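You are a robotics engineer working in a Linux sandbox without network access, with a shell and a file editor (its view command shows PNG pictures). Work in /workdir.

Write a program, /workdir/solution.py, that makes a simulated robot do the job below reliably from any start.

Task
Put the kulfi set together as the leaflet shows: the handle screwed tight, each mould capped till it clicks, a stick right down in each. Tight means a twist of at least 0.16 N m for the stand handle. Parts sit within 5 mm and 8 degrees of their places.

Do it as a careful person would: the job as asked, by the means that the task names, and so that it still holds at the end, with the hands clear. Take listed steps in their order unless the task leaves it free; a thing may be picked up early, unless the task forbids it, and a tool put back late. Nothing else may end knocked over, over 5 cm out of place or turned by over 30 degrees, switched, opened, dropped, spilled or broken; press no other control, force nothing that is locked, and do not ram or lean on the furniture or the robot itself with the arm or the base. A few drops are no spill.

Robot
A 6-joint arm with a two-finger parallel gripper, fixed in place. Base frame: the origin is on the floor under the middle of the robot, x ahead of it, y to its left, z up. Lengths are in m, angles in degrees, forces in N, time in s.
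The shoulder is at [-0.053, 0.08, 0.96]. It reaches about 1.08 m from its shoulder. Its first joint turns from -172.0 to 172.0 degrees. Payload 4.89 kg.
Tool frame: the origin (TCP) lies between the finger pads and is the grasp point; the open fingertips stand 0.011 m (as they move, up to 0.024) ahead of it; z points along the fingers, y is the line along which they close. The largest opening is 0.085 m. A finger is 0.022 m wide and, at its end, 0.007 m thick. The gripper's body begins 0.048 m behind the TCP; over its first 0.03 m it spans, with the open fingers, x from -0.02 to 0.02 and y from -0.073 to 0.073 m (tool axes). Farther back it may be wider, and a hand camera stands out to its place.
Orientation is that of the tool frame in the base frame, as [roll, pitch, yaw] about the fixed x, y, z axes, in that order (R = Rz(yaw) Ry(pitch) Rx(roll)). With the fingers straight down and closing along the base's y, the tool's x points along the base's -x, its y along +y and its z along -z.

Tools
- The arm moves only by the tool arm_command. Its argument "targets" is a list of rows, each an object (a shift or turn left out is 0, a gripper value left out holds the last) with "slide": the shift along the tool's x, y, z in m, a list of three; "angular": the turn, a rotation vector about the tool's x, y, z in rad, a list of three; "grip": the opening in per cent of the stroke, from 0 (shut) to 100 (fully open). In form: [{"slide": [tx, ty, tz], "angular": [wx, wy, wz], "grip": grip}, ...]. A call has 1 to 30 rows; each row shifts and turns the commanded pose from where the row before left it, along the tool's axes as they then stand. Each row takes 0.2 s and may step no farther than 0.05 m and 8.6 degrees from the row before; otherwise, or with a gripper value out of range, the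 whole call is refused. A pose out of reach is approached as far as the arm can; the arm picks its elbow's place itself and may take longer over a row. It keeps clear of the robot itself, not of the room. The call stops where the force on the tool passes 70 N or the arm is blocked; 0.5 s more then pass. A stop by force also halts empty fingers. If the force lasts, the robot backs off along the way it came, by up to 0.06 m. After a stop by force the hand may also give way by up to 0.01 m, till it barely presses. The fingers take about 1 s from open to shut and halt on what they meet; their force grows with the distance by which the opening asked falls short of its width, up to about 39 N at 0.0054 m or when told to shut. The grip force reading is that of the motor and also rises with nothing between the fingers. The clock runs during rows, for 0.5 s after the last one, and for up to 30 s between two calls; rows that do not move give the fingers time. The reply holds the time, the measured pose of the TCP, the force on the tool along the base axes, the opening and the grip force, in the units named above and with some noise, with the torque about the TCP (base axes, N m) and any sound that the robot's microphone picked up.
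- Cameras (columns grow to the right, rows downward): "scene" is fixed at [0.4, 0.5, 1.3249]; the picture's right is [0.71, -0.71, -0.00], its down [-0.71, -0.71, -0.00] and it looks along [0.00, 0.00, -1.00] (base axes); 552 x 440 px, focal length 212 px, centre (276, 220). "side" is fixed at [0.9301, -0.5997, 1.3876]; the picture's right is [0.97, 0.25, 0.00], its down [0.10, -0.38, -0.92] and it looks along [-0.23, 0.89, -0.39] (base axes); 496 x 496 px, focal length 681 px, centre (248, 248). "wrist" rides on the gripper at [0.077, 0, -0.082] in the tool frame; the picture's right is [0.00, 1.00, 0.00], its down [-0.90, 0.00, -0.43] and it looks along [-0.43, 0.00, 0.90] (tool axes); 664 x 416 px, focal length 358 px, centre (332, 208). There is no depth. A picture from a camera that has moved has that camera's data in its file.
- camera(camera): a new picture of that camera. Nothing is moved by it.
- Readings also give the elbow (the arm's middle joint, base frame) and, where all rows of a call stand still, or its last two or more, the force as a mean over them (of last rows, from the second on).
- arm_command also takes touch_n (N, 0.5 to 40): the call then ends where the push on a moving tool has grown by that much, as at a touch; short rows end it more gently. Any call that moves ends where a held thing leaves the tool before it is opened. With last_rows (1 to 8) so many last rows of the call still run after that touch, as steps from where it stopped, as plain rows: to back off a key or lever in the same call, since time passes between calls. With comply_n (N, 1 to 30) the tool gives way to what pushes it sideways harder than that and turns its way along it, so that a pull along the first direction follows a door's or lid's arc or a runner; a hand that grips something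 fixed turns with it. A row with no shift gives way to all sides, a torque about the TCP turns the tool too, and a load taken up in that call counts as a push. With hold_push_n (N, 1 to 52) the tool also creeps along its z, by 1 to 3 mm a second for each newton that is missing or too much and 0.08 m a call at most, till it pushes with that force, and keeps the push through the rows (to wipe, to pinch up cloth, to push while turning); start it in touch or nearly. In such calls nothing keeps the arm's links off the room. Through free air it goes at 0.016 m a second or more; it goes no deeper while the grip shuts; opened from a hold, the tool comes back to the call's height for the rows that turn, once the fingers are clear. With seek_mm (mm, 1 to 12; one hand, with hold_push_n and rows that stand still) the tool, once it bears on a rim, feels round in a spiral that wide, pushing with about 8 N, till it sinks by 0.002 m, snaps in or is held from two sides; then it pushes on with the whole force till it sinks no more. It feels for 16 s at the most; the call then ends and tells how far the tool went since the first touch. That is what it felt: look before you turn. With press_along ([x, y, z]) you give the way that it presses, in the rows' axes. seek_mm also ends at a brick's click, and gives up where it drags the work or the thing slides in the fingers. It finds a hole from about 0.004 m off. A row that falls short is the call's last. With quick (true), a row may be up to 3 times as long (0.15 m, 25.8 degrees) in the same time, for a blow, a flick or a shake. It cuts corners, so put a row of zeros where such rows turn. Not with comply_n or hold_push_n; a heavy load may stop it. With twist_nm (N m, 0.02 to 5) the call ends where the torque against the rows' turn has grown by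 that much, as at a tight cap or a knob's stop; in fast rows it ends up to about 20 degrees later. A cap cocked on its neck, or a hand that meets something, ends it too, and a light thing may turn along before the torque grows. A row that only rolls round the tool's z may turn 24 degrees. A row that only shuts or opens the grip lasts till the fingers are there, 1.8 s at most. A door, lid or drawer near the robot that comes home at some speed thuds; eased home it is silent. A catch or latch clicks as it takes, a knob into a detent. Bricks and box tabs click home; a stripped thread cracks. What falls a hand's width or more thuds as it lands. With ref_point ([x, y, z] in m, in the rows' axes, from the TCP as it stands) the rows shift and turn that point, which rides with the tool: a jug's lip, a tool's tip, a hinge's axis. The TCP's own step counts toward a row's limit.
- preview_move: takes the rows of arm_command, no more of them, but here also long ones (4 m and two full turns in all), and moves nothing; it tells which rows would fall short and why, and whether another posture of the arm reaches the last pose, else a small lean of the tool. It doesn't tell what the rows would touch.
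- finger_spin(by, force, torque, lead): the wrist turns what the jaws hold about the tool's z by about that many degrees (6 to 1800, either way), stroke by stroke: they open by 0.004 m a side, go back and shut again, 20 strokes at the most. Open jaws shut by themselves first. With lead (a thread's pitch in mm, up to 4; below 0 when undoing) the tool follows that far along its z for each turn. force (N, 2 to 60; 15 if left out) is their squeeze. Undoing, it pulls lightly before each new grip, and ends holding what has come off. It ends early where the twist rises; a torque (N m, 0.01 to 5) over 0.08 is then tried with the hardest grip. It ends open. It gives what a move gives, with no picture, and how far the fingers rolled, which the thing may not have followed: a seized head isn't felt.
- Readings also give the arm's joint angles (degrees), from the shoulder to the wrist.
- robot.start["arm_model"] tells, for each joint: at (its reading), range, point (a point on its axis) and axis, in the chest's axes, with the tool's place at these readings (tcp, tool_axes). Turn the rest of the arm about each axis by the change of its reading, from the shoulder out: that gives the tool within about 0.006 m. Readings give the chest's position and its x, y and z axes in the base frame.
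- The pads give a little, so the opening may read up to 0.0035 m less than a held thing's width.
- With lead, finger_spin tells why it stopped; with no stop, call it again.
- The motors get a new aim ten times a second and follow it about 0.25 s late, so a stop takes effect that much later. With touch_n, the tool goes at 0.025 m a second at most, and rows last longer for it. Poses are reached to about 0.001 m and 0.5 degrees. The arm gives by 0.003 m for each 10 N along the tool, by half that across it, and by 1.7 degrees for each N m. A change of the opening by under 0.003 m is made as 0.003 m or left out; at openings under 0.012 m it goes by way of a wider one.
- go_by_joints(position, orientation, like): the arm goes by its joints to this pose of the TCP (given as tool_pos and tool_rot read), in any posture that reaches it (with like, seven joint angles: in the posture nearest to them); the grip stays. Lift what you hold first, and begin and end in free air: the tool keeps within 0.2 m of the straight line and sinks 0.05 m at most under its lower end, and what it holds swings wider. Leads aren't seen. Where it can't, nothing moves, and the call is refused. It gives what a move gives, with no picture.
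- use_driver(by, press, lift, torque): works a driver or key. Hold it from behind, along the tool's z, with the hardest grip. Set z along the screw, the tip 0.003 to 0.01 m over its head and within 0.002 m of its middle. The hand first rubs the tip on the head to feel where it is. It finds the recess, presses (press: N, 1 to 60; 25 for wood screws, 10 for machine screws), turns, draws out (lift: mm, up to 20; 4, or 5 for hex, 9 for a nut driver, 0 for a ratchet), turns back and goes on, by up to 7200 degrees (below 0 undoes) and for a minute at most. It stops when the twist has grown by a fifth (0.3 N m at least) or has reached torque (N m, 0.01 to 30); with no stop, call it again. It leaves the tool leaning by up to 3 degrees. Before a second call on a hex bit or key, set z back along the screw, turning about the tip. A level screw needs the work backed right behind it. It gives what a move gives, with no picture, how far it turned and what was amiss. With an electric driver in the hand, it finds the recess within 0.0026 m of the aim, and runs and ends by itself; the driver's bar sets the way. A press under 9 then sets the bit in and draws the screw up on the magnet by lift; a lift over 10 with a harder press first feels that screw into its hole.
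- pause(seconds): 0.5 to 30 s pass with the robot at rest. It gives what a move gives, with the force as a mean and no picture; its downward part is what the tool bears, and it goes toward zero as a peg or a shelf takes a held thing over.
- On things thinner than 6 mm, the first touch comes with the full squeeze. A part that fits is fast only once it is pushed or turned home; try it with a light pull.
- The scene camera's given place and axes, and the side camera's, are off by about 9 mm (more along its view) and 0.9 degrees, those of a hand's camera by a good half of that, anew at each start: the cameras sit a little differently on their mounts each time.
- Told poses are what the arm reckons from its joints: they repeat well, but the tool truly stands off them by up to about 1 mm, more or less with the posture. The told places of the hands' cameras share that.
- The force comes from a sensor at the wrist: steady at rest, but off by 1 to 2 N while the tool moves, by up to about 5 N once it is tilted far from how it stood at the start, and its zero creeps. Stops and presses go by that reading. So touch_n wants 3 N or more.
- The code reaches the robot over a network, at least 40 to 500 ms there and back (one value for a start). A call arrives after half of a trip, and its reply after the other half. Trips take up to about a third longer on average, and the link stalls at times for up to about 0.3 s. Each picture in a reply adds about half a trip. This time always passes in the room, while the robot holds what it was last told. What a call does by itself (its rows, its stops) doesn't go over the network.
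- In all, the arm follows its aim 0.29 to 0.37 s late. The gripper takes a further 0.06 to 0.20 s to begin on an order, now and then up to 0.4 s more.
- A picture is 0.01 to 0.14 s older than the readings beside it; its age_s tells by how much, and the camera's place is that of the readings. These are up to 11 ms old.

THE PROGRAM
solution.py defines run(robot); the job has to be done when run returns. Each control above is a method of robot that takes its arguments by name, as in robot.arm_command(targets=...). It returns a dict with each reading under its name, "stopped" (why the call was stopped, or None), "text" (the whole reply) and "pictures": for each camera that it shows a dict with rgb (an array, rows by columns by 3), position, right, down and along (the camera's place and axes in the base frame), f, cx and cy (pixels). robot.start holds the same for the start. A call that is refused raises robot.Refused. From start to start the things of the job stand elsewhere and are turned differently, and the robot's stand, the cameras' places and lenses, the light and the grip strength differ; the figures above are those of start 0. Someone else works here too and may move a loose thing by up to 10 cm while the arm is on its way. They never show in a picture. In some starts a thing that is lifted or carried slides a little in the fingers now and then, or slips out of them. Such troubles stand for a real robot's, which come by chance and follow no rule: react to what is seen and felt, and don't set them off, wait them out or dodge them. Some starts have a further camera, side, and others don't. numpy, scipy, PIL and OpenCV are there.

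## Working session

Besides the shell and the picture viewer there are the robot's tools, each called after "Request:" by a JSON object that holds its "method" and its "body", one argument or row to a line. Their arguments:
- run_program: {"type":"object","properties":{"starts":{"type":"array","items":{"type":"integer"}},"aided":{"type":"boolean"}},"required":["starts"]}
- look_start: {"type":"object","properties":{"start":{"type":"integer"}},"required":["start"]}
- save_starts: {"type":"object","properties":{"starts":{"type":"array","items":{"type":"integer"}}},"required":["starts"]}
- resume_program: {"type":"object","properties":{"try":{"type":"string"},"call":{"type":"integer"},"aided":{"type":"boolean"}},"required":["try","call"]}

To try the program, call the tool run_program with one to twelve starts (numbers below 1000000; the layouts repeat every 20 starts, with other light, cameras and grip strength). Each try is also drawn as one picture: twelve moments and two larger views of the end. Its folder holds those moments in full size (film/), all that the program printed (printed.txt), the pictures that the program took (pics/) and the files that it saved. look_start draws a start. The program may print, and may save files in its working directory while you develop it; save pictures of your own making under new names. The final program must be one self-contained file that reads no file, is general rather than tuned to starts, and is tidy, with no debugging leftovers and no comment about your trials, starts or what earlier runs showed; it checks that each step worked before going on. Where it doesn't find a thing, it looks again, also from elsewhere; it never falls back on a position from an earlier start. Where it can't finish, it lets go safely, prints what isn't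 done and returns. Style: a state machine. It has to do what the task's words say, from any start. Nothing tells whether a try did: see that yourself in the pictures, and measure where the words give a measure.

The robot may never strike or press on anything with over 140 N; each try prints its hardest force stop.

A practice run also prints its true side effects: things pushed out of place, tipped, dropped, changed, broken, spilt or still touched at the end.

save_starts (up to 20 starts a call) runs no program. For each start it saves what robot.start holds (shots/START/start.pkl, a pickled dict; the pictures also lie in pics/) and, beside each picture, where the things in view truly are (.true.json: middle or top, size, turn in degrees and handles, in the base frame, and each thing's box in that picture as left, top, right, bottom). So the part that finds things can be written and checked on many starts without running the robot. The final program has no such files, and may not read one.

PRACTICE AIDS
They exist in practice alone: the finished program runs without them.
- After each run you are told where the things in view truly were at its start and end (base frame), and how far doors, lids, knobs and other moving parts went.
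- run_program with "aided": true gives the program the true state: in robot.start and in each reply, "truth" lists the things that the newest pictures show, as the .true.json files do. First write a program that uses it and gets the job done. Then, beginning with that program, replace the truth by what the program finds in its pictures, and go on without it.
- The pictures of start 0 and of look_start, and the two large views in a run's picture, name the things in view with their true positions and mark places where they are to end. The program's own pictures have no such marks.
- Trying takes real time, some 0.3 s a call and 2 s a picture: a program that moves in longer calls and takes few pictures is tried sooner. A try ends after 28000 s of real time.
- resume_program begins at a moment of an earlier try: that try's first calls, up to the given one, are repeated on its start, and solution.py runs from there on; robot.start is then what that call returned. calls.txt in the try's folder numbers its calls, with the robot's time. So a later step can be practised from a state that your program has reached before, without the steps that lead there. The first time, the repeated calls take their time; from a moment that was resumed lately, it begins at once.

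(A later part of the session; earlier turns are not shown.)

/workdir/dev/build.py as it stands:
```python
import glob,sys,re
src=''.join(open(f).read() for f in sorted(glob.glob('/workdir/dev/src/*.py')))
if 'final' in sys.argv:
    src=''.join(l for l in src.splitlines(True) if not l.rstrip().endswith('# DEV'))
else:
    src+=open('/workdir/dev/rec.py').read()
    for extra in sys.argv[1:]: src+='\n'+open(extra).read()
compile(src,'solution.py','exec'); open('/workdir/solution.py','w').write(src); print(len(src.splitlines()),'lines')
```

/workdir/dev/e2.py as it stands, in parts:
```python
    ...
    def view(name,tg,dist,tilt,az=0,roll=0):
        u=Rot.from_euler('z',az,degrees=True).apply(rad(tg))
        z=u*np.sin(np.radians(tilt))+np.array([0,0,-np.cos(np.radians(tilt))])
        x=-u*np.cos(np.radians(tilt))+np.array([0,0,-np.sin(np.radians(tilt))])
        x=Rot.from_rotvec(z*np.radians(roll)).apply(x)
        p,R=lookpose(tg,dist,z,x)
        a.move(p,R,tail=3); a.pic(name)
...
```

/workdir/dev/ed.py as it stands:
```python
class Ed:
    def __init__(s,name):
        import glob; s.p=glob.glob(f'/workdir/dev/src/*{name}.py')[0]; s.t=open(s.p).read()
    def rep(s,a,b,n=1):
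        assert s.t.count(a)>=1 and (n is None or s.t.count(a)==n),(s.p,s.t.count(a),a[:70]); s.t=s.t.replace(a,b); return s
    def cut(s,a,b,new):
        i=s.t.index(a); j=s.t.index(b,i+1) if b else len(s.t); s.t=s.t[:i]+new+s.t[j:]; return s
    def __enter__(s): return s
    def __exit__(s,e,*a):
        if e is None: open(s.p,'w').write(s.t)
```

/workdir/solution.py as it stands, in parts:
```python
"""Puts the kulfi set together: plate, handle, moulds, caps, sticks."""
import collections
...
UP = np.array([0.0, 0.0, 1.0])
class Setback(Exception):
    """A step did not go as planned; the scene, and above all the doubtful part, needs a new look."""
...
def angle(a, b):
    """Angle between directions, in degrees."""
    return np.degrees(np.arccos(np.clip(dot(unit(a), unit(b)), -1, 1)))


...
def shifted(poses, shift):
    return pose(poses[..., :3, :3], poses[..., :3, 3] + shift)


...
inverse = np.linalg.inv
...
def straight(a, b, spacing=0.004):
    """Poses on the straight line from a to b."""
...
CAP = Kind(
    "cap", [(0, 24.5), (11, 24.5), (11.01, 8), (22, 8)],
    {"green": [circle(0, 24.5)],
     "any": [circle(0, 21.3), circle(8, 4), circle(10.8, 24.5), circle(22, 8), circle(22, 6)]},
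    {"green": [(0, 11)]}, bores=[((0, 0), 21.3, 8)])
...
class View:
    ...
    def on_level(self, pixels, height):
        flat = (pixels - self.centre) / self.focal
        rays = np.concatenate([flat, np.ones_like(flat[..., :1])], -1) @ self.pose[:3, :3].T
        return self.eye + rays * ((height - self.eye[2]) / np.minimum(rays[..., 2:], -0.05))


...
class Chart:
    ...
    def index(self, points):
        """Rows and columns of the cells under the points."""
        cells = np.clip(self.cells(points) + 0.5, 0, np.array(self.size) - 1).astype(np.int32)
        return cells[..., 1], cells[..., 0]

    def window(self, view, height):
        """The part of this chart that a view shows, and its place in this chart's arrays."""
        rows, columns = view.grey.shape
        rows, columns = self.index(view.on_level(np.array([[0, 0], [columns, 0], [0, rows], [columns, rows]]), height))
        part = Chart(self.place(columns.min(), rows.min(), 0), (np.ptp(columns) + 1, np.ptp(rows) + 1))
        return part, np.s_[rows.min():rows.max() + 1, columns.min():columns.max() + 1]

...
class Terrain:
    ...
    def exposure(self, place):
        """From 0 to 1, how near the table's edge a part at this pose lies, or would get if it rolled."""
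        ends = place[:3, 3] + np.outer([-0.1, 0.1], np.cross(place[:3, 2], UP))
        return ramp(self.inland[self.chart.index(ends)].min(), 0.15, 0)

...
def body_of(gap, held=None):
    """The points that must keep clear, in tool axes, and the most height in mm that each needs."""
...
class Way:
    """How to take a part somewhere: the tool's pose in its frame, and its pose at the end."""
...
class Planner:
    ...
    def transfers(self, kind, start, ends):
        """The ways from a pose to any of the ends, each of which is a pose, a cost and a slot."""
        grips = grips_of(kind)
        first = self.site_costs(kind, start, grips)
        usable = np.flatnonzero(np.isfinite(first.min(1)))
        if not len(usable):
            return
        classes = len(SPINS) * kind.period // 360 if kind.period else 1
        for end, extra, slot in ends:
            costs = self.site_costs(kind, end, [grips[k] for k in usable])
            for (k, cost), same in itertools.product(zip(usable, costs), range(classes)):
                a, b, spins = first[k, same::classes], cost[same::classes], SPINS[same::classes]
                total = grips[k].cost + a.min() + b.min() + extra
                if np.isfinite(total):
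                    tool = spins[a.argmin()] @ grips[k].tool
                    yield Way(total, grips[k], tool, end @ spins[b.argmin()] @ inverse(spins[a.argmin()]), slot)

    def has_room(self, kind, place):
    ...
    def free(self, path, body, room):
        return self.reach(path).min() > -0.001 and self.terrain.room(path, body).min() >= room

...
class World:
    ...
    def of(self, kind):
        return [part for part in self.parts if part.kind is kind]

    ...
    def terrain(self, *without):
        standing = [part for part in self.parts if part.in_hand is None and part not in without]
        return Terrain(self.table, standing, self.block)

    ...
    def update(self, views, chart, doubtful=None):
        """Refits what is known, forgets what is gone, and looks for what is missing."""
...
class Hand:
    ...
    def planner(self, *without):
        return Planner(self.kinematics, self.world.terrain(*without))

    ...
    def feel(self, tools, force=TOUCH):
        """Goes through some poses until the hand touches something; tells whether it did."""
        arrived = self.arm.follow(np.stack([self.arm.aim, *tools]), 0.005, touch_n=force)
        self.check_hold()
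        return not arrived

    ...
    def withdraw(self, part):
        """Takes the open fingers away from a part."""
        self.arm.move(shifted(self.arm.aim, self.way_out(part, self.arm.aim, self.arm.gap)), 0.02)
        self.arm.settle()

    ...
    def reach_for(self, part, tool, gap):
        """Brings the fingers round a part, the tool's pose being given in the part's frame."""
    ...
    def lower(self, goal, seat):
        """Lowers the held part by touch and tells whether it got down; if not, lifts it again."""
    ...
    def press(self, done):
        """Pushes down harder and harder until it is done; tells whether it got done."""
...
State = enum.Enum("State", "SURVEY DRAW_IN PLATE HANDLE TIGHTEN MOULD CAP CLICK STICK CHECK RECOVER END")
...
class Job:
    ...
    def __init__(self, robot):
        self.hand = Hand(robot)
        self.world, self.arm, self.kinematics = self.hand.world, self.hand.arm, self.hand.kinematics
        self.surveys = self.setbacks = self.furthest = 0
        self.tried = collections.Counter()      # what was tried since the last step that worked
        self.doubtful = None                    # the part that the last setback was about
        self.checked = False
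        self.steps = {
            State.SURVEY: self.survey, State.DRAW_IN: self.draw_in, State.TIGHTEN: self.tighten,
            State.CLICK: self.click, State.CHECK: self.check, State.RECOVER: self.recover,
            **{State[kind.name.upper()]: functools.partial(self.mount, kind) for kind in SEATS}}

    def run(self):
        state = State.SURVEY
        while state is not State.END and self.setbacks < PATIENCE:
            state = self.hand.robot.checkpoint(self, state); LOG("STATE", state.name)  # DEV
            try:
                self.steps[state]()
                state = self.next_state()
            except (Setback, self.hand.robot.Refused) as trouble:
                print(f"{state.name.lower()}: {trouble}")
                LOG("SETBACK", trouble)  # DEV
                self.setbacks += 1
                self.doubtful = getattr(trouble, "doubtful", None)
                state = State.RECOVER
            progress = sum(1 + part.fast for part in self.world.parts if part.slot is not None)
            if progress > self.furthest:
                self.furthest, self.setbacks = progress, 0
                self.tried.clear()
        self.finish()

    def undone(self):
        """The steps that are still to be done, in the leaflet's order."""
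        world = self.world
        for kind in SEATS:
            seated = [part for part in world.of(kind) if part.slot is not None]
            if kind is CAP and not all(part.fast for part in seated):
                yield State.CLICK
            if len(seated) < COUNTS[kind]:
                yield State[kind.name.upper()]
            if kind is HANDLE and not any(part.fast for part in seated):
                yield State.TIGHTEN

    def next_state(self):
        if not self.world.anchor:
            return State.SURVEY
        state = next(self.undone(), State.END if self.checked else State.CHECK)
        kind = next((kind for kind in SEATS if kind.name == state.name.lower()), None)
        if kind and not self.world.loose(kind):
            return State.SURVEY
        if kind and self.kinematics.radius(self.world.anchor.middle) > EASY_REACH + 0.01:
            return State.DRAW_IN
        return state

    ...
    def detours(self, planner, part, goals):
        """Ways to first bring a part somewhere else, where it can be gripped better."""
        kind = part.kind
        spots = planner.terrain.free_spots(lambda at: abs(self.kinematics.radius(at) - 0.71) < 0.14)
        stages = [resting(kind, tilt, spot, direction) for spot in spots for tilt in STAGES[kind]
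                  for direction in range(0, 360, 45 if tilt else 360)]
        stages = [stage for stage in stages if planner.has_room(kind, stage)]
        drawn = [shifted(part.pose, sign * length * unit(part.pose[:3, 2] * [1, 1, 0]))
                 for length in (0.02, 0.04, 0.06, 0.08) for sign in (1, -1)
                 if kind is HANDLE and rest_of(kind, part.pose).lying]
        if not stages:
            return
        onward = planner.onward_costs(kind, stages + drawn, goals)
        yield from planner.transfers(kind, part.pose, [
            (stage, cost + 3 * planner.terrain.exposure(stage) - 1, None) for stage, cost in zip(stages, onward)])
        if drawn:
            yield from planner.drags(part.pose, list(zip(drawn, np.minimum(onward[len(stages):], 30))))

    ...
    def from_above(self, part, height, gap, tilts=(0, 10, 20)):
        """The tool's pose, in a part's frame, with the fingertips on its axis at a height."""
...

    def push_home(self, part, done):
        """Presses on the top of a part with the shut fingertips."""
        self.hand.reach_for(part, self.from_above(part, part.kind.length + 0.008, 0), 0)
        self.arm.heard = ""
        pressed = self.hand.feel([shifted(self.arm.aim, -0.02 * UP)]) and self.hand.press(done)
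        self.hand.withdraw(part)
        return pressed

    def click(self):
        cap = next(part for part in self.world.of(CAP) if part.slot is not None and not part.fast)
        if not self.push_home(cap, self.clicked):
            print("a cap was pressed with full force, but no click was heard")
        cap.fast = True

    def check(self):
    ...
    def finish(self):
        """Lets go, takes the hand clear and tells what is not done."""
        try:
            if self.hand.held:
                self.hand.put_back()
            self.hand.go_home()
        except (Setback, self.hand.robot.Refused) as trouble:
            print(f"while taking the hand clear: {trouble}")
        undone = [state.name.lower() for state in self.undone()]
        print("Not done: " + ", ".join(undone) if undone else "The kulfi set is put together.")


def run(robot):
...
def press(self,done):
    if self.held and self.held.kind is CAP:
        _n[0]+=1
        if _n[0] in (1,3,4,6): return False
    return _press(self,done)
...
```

```bash
cd /workdir/dev; python brief.py 032 | grep -E "==|CLICK|DRAW|SETB" | cut -c1-200; awk '/STATE CLICK/{f=1} f' ../runs/032_start436/log.txt | head -22 | cut -c1-190
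```

```text
== 032_start428
46 DRAW_IN st68 st66 st65/7
270 CLICK ca66 ca51 snap16
316 CLICK ca66 ca57 snap18
344 CLICK ca71 ca65 snap17
392 CLICK ca72 ca69 snap19
== 032_start436
45 DRAW_IN st10/3 <SETBACK the stand is not where it was>
65 DRAW_IN st69 st67 st67/4
276 CLICK ca65 ca57 snap23
329 CLICK ca64 ca58 snap24
358 CLICK ca67 ca65 snap27
405 CLICK ca71 ca66 snap18
   # STATE CLICK
277 arm_command 2  [0.6348, 0.6726, 0.9319] j6 0.6 F [0.2, 0.0, -0.3] Mz 0.03 g 0.0253 0.1 t 602.2  
278 arm_command 2  [0.6307, 0.6699, 0.9322] j6 0.6 F [0.2, -0.3, -0.1] Mz 0.04 g 0.0253 0.1 t 603.3  
279 arm_command 1  [0.6305, 0.6695, 0.932] j6 0.6 F [0.3, -0.4, 0.0] Mz 0.04 g 0.0 28.0 t 604.6  
280 camera 
   # refit cap 1 1 0.6490903800949203 [ 0.235 -0.258  0.081] [ 0.048 -0.058  0.   ]
281 arm_command 11 {'touch_n': 4} [0.6365, 0.6743, 0.8872] j6 0.5 F [0.0, -0.4, 0.2] Mz 0.04 g 0.0 28.3 t 607.9  
   # reached cap [-0.196 -0.015 -0.334]
282 camera 
   # refit cap 1 1 0.5716024695331569 [ 0.416  0.072 -0.   ] [ 0.022 -0.01  -0.   ]
283 arm_command 6 {'touch_n': 5.0} [0.6368, 0.6744, 0.882] j6 0.5 F [-0.2, -0.6, 1.2] Mz 0.04 g 0.0 29.5 t 609.6 stopped in row 4: the force on the tool changed by as much as was asked; the 
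284 arm_command 3  [0.6371, 0.6746, 0.8815] j6 0.5 F [-0.7, -1.0, 9.2] Mz 0.05 g 0.0 28.9 t 610.9  
285 arm_command 3  [0.637, 0.6751, 0.8808] j6 0.6 F [-1.2, -2.0, 16.8] Mz 0.05 g 0.0 29.0 t 612.2  
286 arm_command 3  [0.6376, 0.6753, 0.8801] j6 0.5 F [-2.3, -2.3, 23.4] Mz 0.04 g 0.0 28.5 t 613.6  snap
287 arm_command 3  [0.637, 0.6748, 0.8809] j6 0.5 F [0.4, -0.3, 1.4] Mz 0.05 g 0.0 28.6 t 614.9  
288 arm_command 4  [0.6305, 0.6694, 0.9251] j6 0.6 F [-0.2, -0.4, -0.4] Mz 0.01 g 0.0 28.9 t 616.5  
   # STATE CAP
   # way cap [0.697 0.47  0.778] cost 0.9403734988160215 slot 2 width 0.016 pitch 4.999999999999919 tilts [6.013955874964009, 4.999999999999919]
289 arm_command 7  [0.69, 0.4667, 0.9255] j6 2.7 F [0.1, 0.1, 0.0] Mz 0.03 g 0.0 29.0 t 619.2  
290 arm_command 1  [0.6899, 0.4668, 0.9255] j6 2.7 F [0.1, 0.1, -0.1] Mz 0.02 g 0.0249 0.0 t 620.5  
291 arm_command 4  [0.6902, 0.4671, 0.8496] j6 2.7 F [0.5, -0.2, -0.1] Mz 0.05 g 0.0249 0.1 t 622.0  
292 camera 
```

```bash
cd /workdir/dev; cp -r src src_bak4; python build.py final; awk 'length>110{print FILENAME":"FNR": "length": "$0}' src/*.py | grep -v "# DEV"; python - <<'E'
import ast,re,collections
t=open('/workdir/solution.py').read(); tree=ast.parse(t)
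names=set()
for n in ast.walk(tree):
    if isinstance(n,(ast.FunctionDef,ast.ClassDef)): names.add(n.name)
    if isinstance(n,ast.Name) and isinstance(n.ctx,ast.Store): names.add(n.id)
    if isinstance(n,ast.Attribute) and isinstance(n.ctx,ast.Store): names.add(n.attr)
    if isinstance(n,ast.alias): names.add(n.asname or n.name)
    if isinstance(n,ast.arg): names.add(n.arg)
print([n for n in names if len(re.findall(r'\b'+n+r'\b',t))<2])
for f in ast.walk(tree):
    if isinstance(f,ast.FunctionDef):
        st={n.id for n in ast.walk(f) if isinstance(n,ast.Name) and isinstance(n.ctx,ast.Store)}|{a.arg for a in f.args.args}
        ld={n.id for n in ast.walk(f) if isinstance(n,ast.Name) and isinstance(n.ctx,ast.Load)}
        if st-ld-{'_','self','cls'}: print(f.name,st-ld-{'_','self','cls'})
E
grep -n -i -E "start [0-9]|trial|earlier|debug|TODO|LOG|open\(" /workdir/solution.py; grep -c "" /workdir/solution.py
```

```text
1985 lines
src/e_find.py:79: 119:         rows, columns = self.index(view.on_level(np.array([[0, 0], [columns, 0], [0, rows], [columns, rows]]), height))
src/g_plan.py:115: 114:         tilt, slope, roll = angle(tools[..., :3, 2], -UP), abs(tools[..., 2, 1]), abs(self.kinematics.roll(tools))
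src/g_plan.py:141: 112:                     yield Way(total, grips[k], tool, end @ spins[b.argmin()] @ inverse(spins[a.argmin()]), slot)
src/g_plan.py:160: 112:                 if np.isfinite(costs[k, spin]) and self.free(straight(start @ tool, end @ tool), body_of(0), 1):
src/i_hand.py:106: 112:         """Refits a part and makes sure that it has not gone or moved far; tells whether it was plain to see."""
src/j_job.py:136: 114:             (stage, cost + 3 * planner.terrain.exposure(stage) - 1, None) for stage, cost in zip(stages, onward)])
[]
840:    labels, count = ndimage.label(cv2.morphologyEx(np.uint8(mask), cv2.MORPH_OPEN, disc(opening)))
1721:    pixels = np.argwhere(cv2.morphologyEx(np.uint8(green), cv2.MORPH_OPEN, np.ones((2, 2))))[:, ::-1]
1985
```

```bash
cd /workdir/dev; cat > e52.py <<'E'
from ed import Ed
with Ed('head') as e:
    e.rep('''"""Puts the kulfi set together: plate, handle, moulds, caps, sticks."""''',
'''"""Puts the kulfi set together in the leaflet's order: plate, handle, moulds, caps, sticks.

The wrist camera is calibrated on the table cloth, and the parts are found by fitting their shapes
to its pictures (World). Grips and paths are chosen on a height map of the table (Planner). Each
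grasp and each set-down is checked by sight and by touch (Hand). A state machine takes the steps
in turn, and after any setback it looks at the scene anew (Job).
"""''')
with Ed('find') as e:
    e.rep('''        rows, columns = view.grey.shape
        rows, columns = self.index(view.on_level(np.array([[0, 0], [columns, 0], [0, rows], [columns, rows]]), height))
''','''        corners = np.array([[0, 0], [1, 0], [0, 1], [1, 1]]) * view.grey.shape[::-1]
        rows, columns = self.index(view.on_level(corners, height))
''')
with Ed('plan') as e:
    e.rep('''        tilt, slope, roll = angle(tools[..., :3, 2], -UP), abs(tools[..., 2, 1]), abs(self.kinematics.roll(tools))
''','''        tilt, slope = angle(tools[..., :3, 2], -UP), abs(tools[..., 2, 1])
        roll = abs(self.kinematics.roll(tools))
''')
    e.rep('''                    tool = spins[a.argmin()] @ grips[k].tool
                    yield Way(total, grips[k], tool, end @ spins[b.argmin()] @ inverse(spins[a.argmin()]), slot)
''','''                    taken, left = spins[a.argmin()], spins[b.argmin()]
                    yield Way(total, grips[k], taken @ grips[k].tool, end @ left @ inverse(taken), slot)
''')
    e.rep('''                if np.isfinite(costs[k, spin]) and self.free(straight(start @ tool, end @ tool), body_of(0), 1):
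''','''                stroke = straight(start @ tool, end @ tool)
                if np.isfinite(costs[k, spin]) and self.free(stroke, body_of(0), 1):
''')
with Ed('hand') as e:
    e.rep('''"""Refits a part and makes sure that it has not gone or moved far; tells whether it was plain to see."""''',
          '''"""Makes sure that a part has not gone or moved far; tells whether it was plain to see."""''')
with Ed('job') as e:
    e.rep('''        yield from planner.transfers(kind, part.pose, [
            (stage, cost + 3 * planner.terrain.exposure(stage) - 1, None) for stage, cost in zip(stages, onward)])
''','''        ends = [(stage, cost + 3 * planner.terrain.exposure(stage) - 1, None)
                for stage, cost in zip(stages, onward)]
        yield from planner.transfers(kind, part.pose, ends)
''')
    e.rep('''        self.checked = False
        self.steps = {''','''        self.silent_caps = 0                    # pressed with full force, but not heard to click
        self.checked = False
        self.troubles = (Setback, robot.Refused, ValueError, cv2.error)
        self.steps = {''')
    e.rep('except (Setback, self.hand.robot.Refused) as trouble:','except self.troubles as trouble:',2)
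    e.rep('''                yield State.TIGHTEN

''','''                yield State.TIGHTEN
        if not self.checked:
            yield State.CHECK

''')
    e.rep('next(self.undone(), State.END if self.checked else State.CHECK)','next(self.undone(), State.END)')
    e.rep('''        cap = next(part for part in self.world.of(CAP) if part.slot is not None and not part.fast)
        if not self.push_home(cap, self.clicked):
            print("a cap was pressed with full force, but no click was heard")
        cap.fast = True
''','''        """Presses a seated cap that has not been heard to click."""
        cap = next(part for part in self.world.of(CAP) if part.slot is not None and not part.fast)
        hand = self.hand
        hand.reach_for(cap, self.from_above(cap, CAP.length + 0.008, 0), 0)
        self.arm.heard = ""
        touched = hand.feel([shifted(self.arm.aim, -0.02 * UP)])
        clicked = touched and hand.press(self.clicked)
        hand.withdraw(cap)
        if not touched:
            raise Setback("the fingertips did not meet the cap", cap)
        self.silent_caps += not clicked
        cap.fast = True
''')
    e.cut('    def push_home(','    def click(','')
    e.rep('''        undone = [state.name.lower() for state in self.undone()]
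''','''        undone = [state.name.lower() for state in self.undone()]
        if self.silent_caps:
            undone.append(f"no click was heard from {self.silent_caps} of the caps")
''')
E
python e52.py; python build.py final; sed -n '/^class Job/,/def survey/p' ../solution.py; sed -n '/def click(/,$p' ../solution.py
```

```text
2000 lines
class Job:
    """The state machine. Each state does one step and names the next state."""

    def __init__(self, robot):
        self.hand = Hand(robot)
        self.world, self.arm, self.kinematics = self.hand.world, self.hand.arm, self.hand.kinematics
        self.surveys = self.setbacks = self.furthest = 0
        self.tried = collections.Counter()      # what was tried since the last step that worked
        self.doubtful = None                    # the part that the last setback was about
        self.silent_caps = 0                    # pressed with full force, but not heard to click
        self.checked = False
        self.troubles = (Setback, robot.Refused, ValueError, cv2.error)
        self.steps = {
            State.SURVEY: self.survey, State.DRAW_IN: self.draw_in, State.TIGHTEN: self.tighten,
            State.CLICK: self.click, State.CHECK: self.check, State.RECOVER: self.recover,
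            **{State[kind.name.upper()]: functools.partial(self.mount, kind) for kind in SEATS}}

    def run(self):
        state = State.SURVEY
        while state is not State.END and self.setbacks < PATIENCE:
            try:
                self.steps[state]()
                state = self.next_state()
            except self.troubles as trouble:
                print(f"{state.name.lower()}: {trouble}")
                self.setbacks += 1
                self.doubtful = getattr(trouble, "doubtful", None)
                state = State.RECOVER
            progress = sum(1 + part.fast for part in self.world.parts if part.slot is not None)
            if progress > self.furthest:
                self.furthest, self.setbacks = progress, 0
                self.tried.clear()
        self.finish()

    def undone(self):
        """The steps that are still to be done, in the leaflet's order."""
        world = self.world
        for kind in SEATS:
            seated = [part for part in world.of(kind) if part.slot is not None]
            if kind is CAP and not all(part.fast for part in seated):
                yield State.CLICK
            if len(seated) < COUNTS[kind]:
                yield State[kind.name.upper()]
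            if kind is HANDLE and not any(part.fast for part in seated):
                yield State.TIGHTEN
        if not self.checked:
            yield State.CHECK

    def next_state(self):
        if not self.world.anchor:
            return State.SURVEY
        state = next(self.undone(), State.END)
        kind = next((kind for kind in SEATS if kind.name == state.name.lower()), None)
        if kind and not self.world.loose(kind):
            return State.SURVEY
        if kind and self.kinematics.radius(self.world.anchor.middle) > EASY_REACH + 0.01:
            return State.DRAW_IN
        return state

    def survey(self):
    def click(self):
        """Presses a seated cap that has not been heard to click."""
        cap = next(part for part in self.world.of(CAP) if part.slot is not None and not part.fast)
        hand = self.hand
        hand.reach_for(cap, self.from_above(cap, CAP.length + 0.008, 0), 0)
        self.arm.heard = ""
        touched = hand.feel([shifted(self.arm.aim, -0.02 * UP)])
        clicked = touched and hand.press(self.clicked)
        hand.withdraw(cap)
        if not touched:
            raise Setback("the fingertips did not meet the cap", cap)
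        self.silent_caps += not clicked
        cap.fast = True

    def check(self):
        """Looks the finished set over."""
        world = self.world
        views = self.hand.views_of(world.anchor.middle + 0.06 * UP, 0.28)
        for part in [world.anchor] + world.of(CAP) + world.of(STICK):
            self.hand.confirm(part, views)
        self.checked = True

    def finish(self):
        """Lets go, takes the hand clear and tells what is not done."""
        try:
            if self.hand.held:
                self.hand.put_back()
            self.hand.go_home()
        except self.troubles as trouble:
            print(f"while taking the hand clear: {trouble}")
        undone = [state.name.lower() for state in self.undone()]
        if self.silent_caps:
            undone.append(f"no click was heard from {self.silent_caps} of the caps")
        print("Not done: " + ", ".join(undone) if undone else "The kulfi set is put together.")


def run(robot):
    Job(robot).run()
```

```bash
cd /workdir/dev; cat > e53.py <<'E'
from ed import Ed
with Ed('job') as e:
    e.rep('"""The state machine. Each state does one step and names the next state."""','"""The state machine. Each state does one step; what is then still undone decides the next."""')
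    e.rep('PATIENCE = 8            # setbacks in a row after which the job is given up','PATIENCE = 10           # setbacks in a row after which the job is given up')
    e.rep('''        self.tried.update([way.grip, way.grip.width])
''','''        self.tried.update([way.grip, way.grip.width])
        self.setbacks += 0.5 * (way.slot is None)       # detours can't go on for ever
''')
E
python e53.py; python build.py final; cp ../solution.py final_v1.py; md5sum ../solution.py
```

```text
2001 lines
ba93b4b8e6724be8d9fd1198cbe5ae67  ../solution.py
```

Request:
{"method": "run_program", "body": {
  "starts": [52345,52354,52341,52353,52355]
}}

```text
start 52345: the program ran to its end; ended at 875 s after 423 calls; force stops 0; side effects: none; picture: runs/033_start52345/film.png
truly, at the start (base frame, m): kulfi stand middle [0.392, 0.742, 0.796], turned -34.0 degrees; mould plate middle [-0.023, 0.965, 0.781], turned 120.0 degrees; kulfi mould middle [0.537, 0.37, 0.805], turned -162.0 degrees; bamboo stick middle [0.099, 0.779, 0.83], turned -45.0 degrees; kulfi mould middle [0.58, 0.474, 0.805], turned -40.0 degrees; bamboo stick middle [0.127, 0.808, 0.83], turned -45.0 degrees; kulfi mould middle [0.626, 0.529, 0.805], turned -40.0 degrees; bamboo stick middle [0.156, 0.836, 0.83], turned -45.0 degrees; kulfi mould middle [0.612, 0.348, 0.805], turned 56.0 degrees; bamboo stick middle [0.126, 0.752, 0.83], turned -45.0 degrees; kulfi mould middle [0.636, 0.427, 0.805], turned -40.0 degrees; bamboo stick middle [0.154, 0.781, 0.83], turned -45.0 degrees; kulfi mould middle [0.67, 0.486, 0.805], turned 45.0 degrees; bamboo stick middle [0.183, 0.809, 0.83], turned -45.0 degrees; stand handle middle [0.209, 0.943, 0.778], turned -33.0 degrees; mould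 cap middle [0.377, 0.506, 0.777], turned 61.0 degrees
truly, at the end (base frame, m): kulfi stand middle [0.392, 0.742, 0.796], turned -34.0 degrees; mould plate middle [0.392, 0.742, 0.811], turned 86.0 degrees; kulfi mould middle [0.332, 0.712, 0.804], turned -117.0 degrees; bamboo stick middle [0.386, 0.675, 0.833], turned -66.0 degrees; kulfi mould middle [0.451, 0.771, 0.804], turned -60.0 degrees; bamboo stick middle [0.332, 0.711, 0.833], turned -66.0 degrees; kulfi mould middle [0.396, 0.807, 0.804], turned 91.0 degrees; bamboo stick middle [0.337, 0.777, 0.833], turned -1.0 degrees; kulfi mould middle [0.386, 0.675, 0.804], turned 95.0 degrees; bamboo stick middle [0.445, 0.705, 0.834], turned -134.0 degrees; kulfi mould middle [0.446, 0.705, 0.804], turned 41.0 degrees; bamboo stick middle [0.45, 0.771, 0.833], turned -50.0 degrees; kulfi mould middle [0.337, 0.778, 0.804], turned 24.0 degrees; bamboo stick middle [0.395, 0.806, 0.834], turned -50.0 degrees; stand handle middle [0.392, 0.742, 0.87], turned -95.0 degrees; mould cap middle [0.337, 0.778, 0.845], turned 148.0 degrees
The kulfi set is put together.

start 52354: the program ran to its end; ended at 857 s after 440 calls; force stops 0; side effects: none; picture: runs/033_start52354/film.png
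truly, at the start (base frame, m): kulfi stand middle [0.412, 0.625, 0.796], turned 64.0 degrees; mould plate middle [0.157, 0.905, 0.787], turned -114.0 degrees; kulfi mould middle [0.604, 0.338, 0.805], turned -44.0 degrees; bamboo stick middle [0.198, 0.706, 0.83], turned -48.0 degrees; kulfi mould middle [0.654, 0.39, 0.805], turned -44.0 degrees; bamboo stick middle [0.227, 0.733, 0.83], turned -48.0 degrees; kulfi mould middle [0.703, 0.442, 0.805], turned -44.0 degrees; bamboo stick middle [0.257, 0.759, 0.83], turned -48.0 degrees; kulfi mould middle [0.635, 0.284, 0.805], turned 62.0 degrees; bamboo stick middle [0.223, 0.678, 0.83], turned -48.0 degrees; kulfi mould middle [0.707, 0.339, 0.805], turned -44.0 degrees; bamboo stick middle [0.253, 0.704, 0.83], turned -48.0 degrees; kulfi mould middle [0.757, 0.391, 0.805], turned -44.0 degrees; bamboo stick middle [0.283, 0.731, 0.83], turned -48.0 degrees; stand handle middle [0.295, 0.815, 0.781], turned 60.0 degrees; mould cap middle [0.472, 0.453, 0.779], turned 101.0 degrees
truly, at the end (base frame, m): kulfi stand middle [0.412, 0.624, 0.796], turned 64.0 degrees; mould plate middle [0.412, 0.624, 0.811], turned -176.0 degrees; kulfi mould middle [0.375, 0.678, 0.804], turned -32.0 degrees; bamboo stick middle [0.381, 0.563, 0.833], turned -66.0 degrees; kulfi mould middle [0.441, 0.683, 0.804], turned -27.0 degrees; bamboo stick middle [0.344, 0.618, 0.833], turned -60.0 degrees; kulfi mould middle [0.477, 0.627, 0.804], turned 93.0 degrees; bamboo stick middle [0.448, 0.567, 0.833], turned -42.0 degrees; kulfi mould middle [0.448, 0.567, 0.804], turned 131.0 degrees; bamboo stick middle [0.375, 0.678, 0.833], turned -66.0 degrees; kulfi mould middle [0.345, 0.618, 0.804], turned -14.0 degrees; bamboo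 stick middle [0.476, 0.627, 0.833], turned -63.0 degrees; kulfi mould middle [0.381, 0.564, 0.804], turned -52.0 degrees; bamboo stick middle [0.44, 0.683, 0.833], turned -55.0 degrees; stand handle middle [0.412, 0.624, 0.87], turned -95.0 degrees; mould cap middle [0.441, 0.683, 0.845], turned 118.0 degrees
The kulfi set is put together.

start 52341: the program ran to its end; ended at 859 s after 464 calls; force stops 0; side effects: none; picture: runs/033_start52341/film.png
truly, at the start (base frame, m): kulfi stand middle [0.511, 0.68, 0.796], turned -40.0 degrees; mould plate middle [0.164, 0.961, 0.783], turned -34.0 degrees; kulfi mould middle [0.626, 0.346, 0.805], turned -50.0 degrees; bamboo stick middle [0.23, 0.75, 0.83], turned -51.0 degrees; kulfi mould middle [0.681, 0.393, 0.805], turned -50.0 degrees; bamboo stick middle [0.261, 0.775, 0.83], turned -51.0 degrees; kulfi mould middle [0.736, 0.439, 0.805], turned -50.0 degrees; bamboo stick middle [0.293, 0.8, 0.83], turned -51.0 degrees; kulfi mould middle [0.656, 0.264, 0.805], turned -53.0 degrees; bamboo stick middle [0.254, 0.72, 0.83], turned -51.0 degrees; kulfi mould middle [0.73, 0.31, 0.805], turned 74.0 degrees; bamboo stick middle [0.285, 0.745, 0.83], turned -51.0 degrees; kulfi mould middle [0.85, 0.338, 0.776], turned -132.0 degrees; bamboo stick middle [0.316, 0.77, 0.83], turned -51.0 degrees; stand handle middle [0.359, 0.865, 0.777], turned 57.0 degrees; mould cap middle [0.53, 0.459, 0.779], turned -50.0 degrees
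truly, at the end (base frame, m): kulfi stand middle [0.511, 0.68, 0.796], turned -40.0 degrees; mould plate middle [0.512, 0.68, 0.811], turned -100.0 degrees; kulfi mould middle [0.462, 0.721, 0.804], turned -65.0 degrees; bamboo stick middle [0.499, 0.615, 0.833], turned -72.0 degrees; kulfi mould middle [0.575, 0.704, 0.804], turned -84.0 degrees; bamboo stick middle [0.45, 0.656, 0.833], turned -63.0 degrees; kulfi mould middle [0.522, 0.745, 0.804], turned -30.0 degrees; bamboo stick middle [0.462, 0.722, 0.833], turned -103.0 degrees; kulfi mould middle [0.45, 0.657, 0.804], turned -44.0 degrees; bamboo stick middle [0.562, 0.638, 0.834], turned -142.0 degrees; kulfi mould middle [0.563, 0.638, 0.804], turned 83.0 degrees; bamboo stick middle [0.574, 0.704, 0.833], turned -67.0 degrees; kulfi mould middle [0.499, 0.615, 0.804], turned -37.0 degrees; bamboo stick middle [0.522, 0.745, 0.833], turned -61.0 degrees; stand handle middle [0.511, 0.68, 0.87], turned -144.0 degrees; mould cap middle [0.462, 0.721, 0.845], turned 13.0 degrees
cap: the cap is not where it was
The kulfi set is put together.

start 52353: the program ran to its end; ended at 1056 s after 499 calls; force stops 0; side effects: none; picture: runs/033_start52353/film.png
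truly, at the start (base frame, m): kulfi stand middle [0.407, 0.657, 0.796], turned -142.0 degrees; mould plate middle [0.031, 0.909, 0.782], turned -135.0 degrees; kulfi mould middle [0.555, 0.361, 0.805], turned -45.0 degrees; bamboo stick middle [0.151, 0.735, 0.83], turned -49.0 degrees; kulfi mould middle [0.606, 0.412, 0.805], turned -45.0 degrees; bamboo stick middle [0.181, 0.761, 0.83], turned -49.0 degrees; kulfi mould middle [0.66, 0.478, 0.805], turned 80.0 degrees; bamboo stick middle [0.211, 0.787, 0.83], turned -49.0 degrees; kulfi mould middle [0.59, 0.285, 0.805], turned -158.0 degrees; bamboo stick middle [0.176, 0.706, 0.83], turned -49.0 degrees; kulfi mould middle [0.658, 0.36, 0.805], turned -45.0 degrees; bamboo stick middle [0.206, 0.732, 0.83], turned -49.0 degrees; kulfi mould middle [0.698, 0.422, 0.805], turned -139.0 degrees; bamboo stick middle [0.236, 0.759, 0.83], turned -49.0 degrees; stand handle middle [0.251, 0.803, 0.781], turned -51.0 degrees; mould cap middle [0.433, 0.436, 0.779], turned 133.0 degrees
truly, at the end (base frame, m): kulfi stand middle [0.407, 0.657, 0.796], turned -142.0 degrees; mould plate middle [0.408, 0.657, 0.811], turned 157.0 degrees; kulfi mould middle [0.467, 0.632, 0.804], turned 46.0 degrees; bamboo stick middle [0.355, 0.618, 0.833], turned -65.0 degrees; kulfi mould middle [0.398, 0.722, 0.804], turned -86.0 degrees; bamboo stick middle [0.415, 0.591, 0.834], turned -59.0 degrees; kulfi mould middle [0.46, 0.697, 0.804], turned -180.0 degrees; bamboo stick middle [0.467, 0.632, 0.833], turned -95.0 degrees; kulfi mould middle [0.416, 0.592, 0.804], turned -138.0 degrees; bamboo stick middle [0.346, 0.682, 0.834], turned -123.0 degrees; kulfi mould middle [0.346, 0.683, 0.804], turned 21.0 degrees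; bamboo stick middle [0.398, 0.722, 0.833], turned -72.0 degrees; kulfi mould middle [0.355, 0.618, 0.804], turned -56.0 degrees; bamboo stick middle [0.459, 0.696, 0.833], turned -61.0 degrees; stand handle middle [0.407, 0.657, 0.87], turned -151.0 degrees; mould cap middle [0.467, 0.632, 0.845], turned 111.0 degrees
mould: the mould is not where it was
cap: the cap is not where it was
The kulfi set is put together.

start 52355: the program ran to its end; ended at 879 s after 467 calls; force stops 0; side effects: none; picture: runs/033_start52355/film.png
truly, at the start (base frame, m): kulfi stand middle [0.57, 0.613, 0.796], turned 46.0 degrees; mould plate middle [0.263, 0.935, 0.785], turned -138.0 degrees; kulfi mould middle [0.733, 0.308, 0.805], turned -48.0 degrees; bamboo stick middle [0.33, 0.734, 0.83], turned -46.0 degrees; kulfi mould middle [0.787, 0.356, 0.805], turned -48.0 degrees; bamboo stick middle [0.358, 0.762, 0.83], turned -46.0 degrees; kulfi mould middle [0.859, 0.433, 0.805], turned 143.0 degrees; bamboo stick middle [0.387, 0.79, 0.83], turned -46.0 degrees; kulfi mould middle [0.79, 0.222, 0.805], turned -176.0 degrees; bamboo stick middle [0.356, 0.707, 0.83], turned -46.0 degrees; kulfi mould middle [0.871, 0.306, 0.805], turned 17.0 degrees; bamboo stick middle [0.385, 0.735, 0.83], turned -46.0 degrees; kulfi mould middle [0.968, 0.377, 0.776], turned -84.0 degrees; bamboo stick middle [0.413, 0.763, 0.83], turned -46.0 degrees; stand handle middle [0.485, 0.783, 0.776], turned -8.0 degrees; mould cap middle [0.599, 0.391, 0.777], turned 139.0 degrees
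truly, at the end (base frame, m): kulfi stand middle [0.57, 0.613, 0.796], turned 45.0 degrees; mould plate middle [0.57, 0.613, 0.811], turned 166.0 degrees; kulfi mould middle [0.634, 0.597, 0.804], turned -14.0 degrees; bamboo stick middle [0.524, 0.565, 0.833], turned -66.0 degrees; kulfi mould middle [0.615, 0.66, 0.804], turned -57.0 degrees; bamboo stick middle [0.588, 0.549, 0.833], turned -48.0 degrees; kulfi mould middle [0.551, 0.675, 0.804], turned 91.0 degrees; bamboo stick middle [0.506, 0.628, 0.833], turned -66.0 degrees; kulfi mould middle [0.524, 0.565, 0.804], turned -137.0 degrees; bamboo stick middle [0.633, 0.596, 0.833], turned -118.0 degrees; kulfi mould middle [0.506, 0.629, 0.804], turned 35.0 degrees; bamboo stick middle [0.551, 0.674, 0.833], turned -42.0 degrees; kulfi mould middle [0.588, 0.549, 0.804], turned -15.0 degrees; bamboo stick middle [0.616, 0.661, 0.833], turned -66.0 degrees; stand handle middle [0.57, 0.613, 0.87], turned 116.0 degrees; mould cap middle [0.634, 0.597, 0.845], turned 122.0 degrees
The kulfi set is put together.
```

```bash
cd /workdir/dev; cat > endv.py <<'E'
"montage of each try's last wrist picture: endv.py NNN [NNN..]"
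import sys,glob,cv2,numpy as np
ims=[]
for r in sys.argv[1:]:
    for d in sorted(glob.glob(f'/workdir/runs/{r}_*')):
        f=sorted(glob.glob(d+'/pics/*wrist*.png')+glob.glob(d+'/pics/*wrist*.jpg'))
        im=cv2.imread(f[-2])[:330,150:514].copy(); cv2.putText(im,d.split('start')[1],(4,20),0,0.7,(0,255,255),2); ims.append(im)
while len(ims)%5: ims.append(ims[0]*0)
cv2.imwrite('/workdir/v/end.png',np.vstack([np.hstack(ims[i:i+5]) for i in range(0,len(ims),5)]))
E
ls ../runs/033_start52345/pics | tail -4; python endv.py 033; head -3 ../runs/033_start52345/calls.txt
```

```text
463_wrist.json
463_wrist.png
465_wrist.json
465_wrist.png
1 2.0 s arm_command
2 4.7 s arm_command
3 5.0 s camera
```

View /workdir/v/end.png

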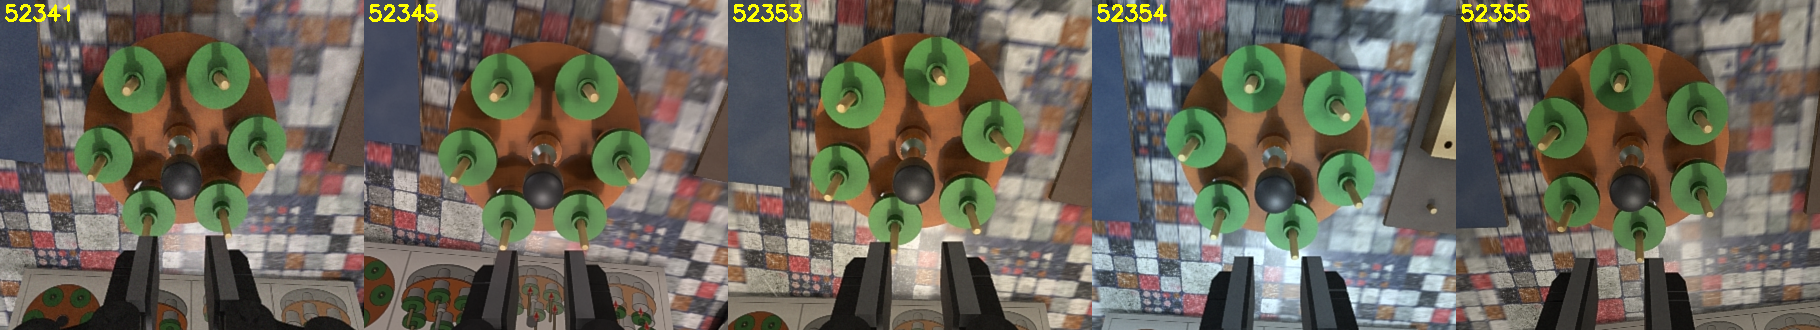

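```bash
cd /workdir; md5sum solution.py dev/final_v1.py; wc -l solution.py; ls runs | tail -12
```

```text
ba93b4b8e6724be8d9fd1198cbe5ae67  solution.py
ba93b4b8e6724be8d9fd1198cbe5ae67  dev/final_v1.py
2001 solution.py
030_start413
030_start417
030_start418
030_start419
031_start418
032_start428
032_start436
033_start52341
033_start52345
033_start52353
033_start52354
033_start52355
```

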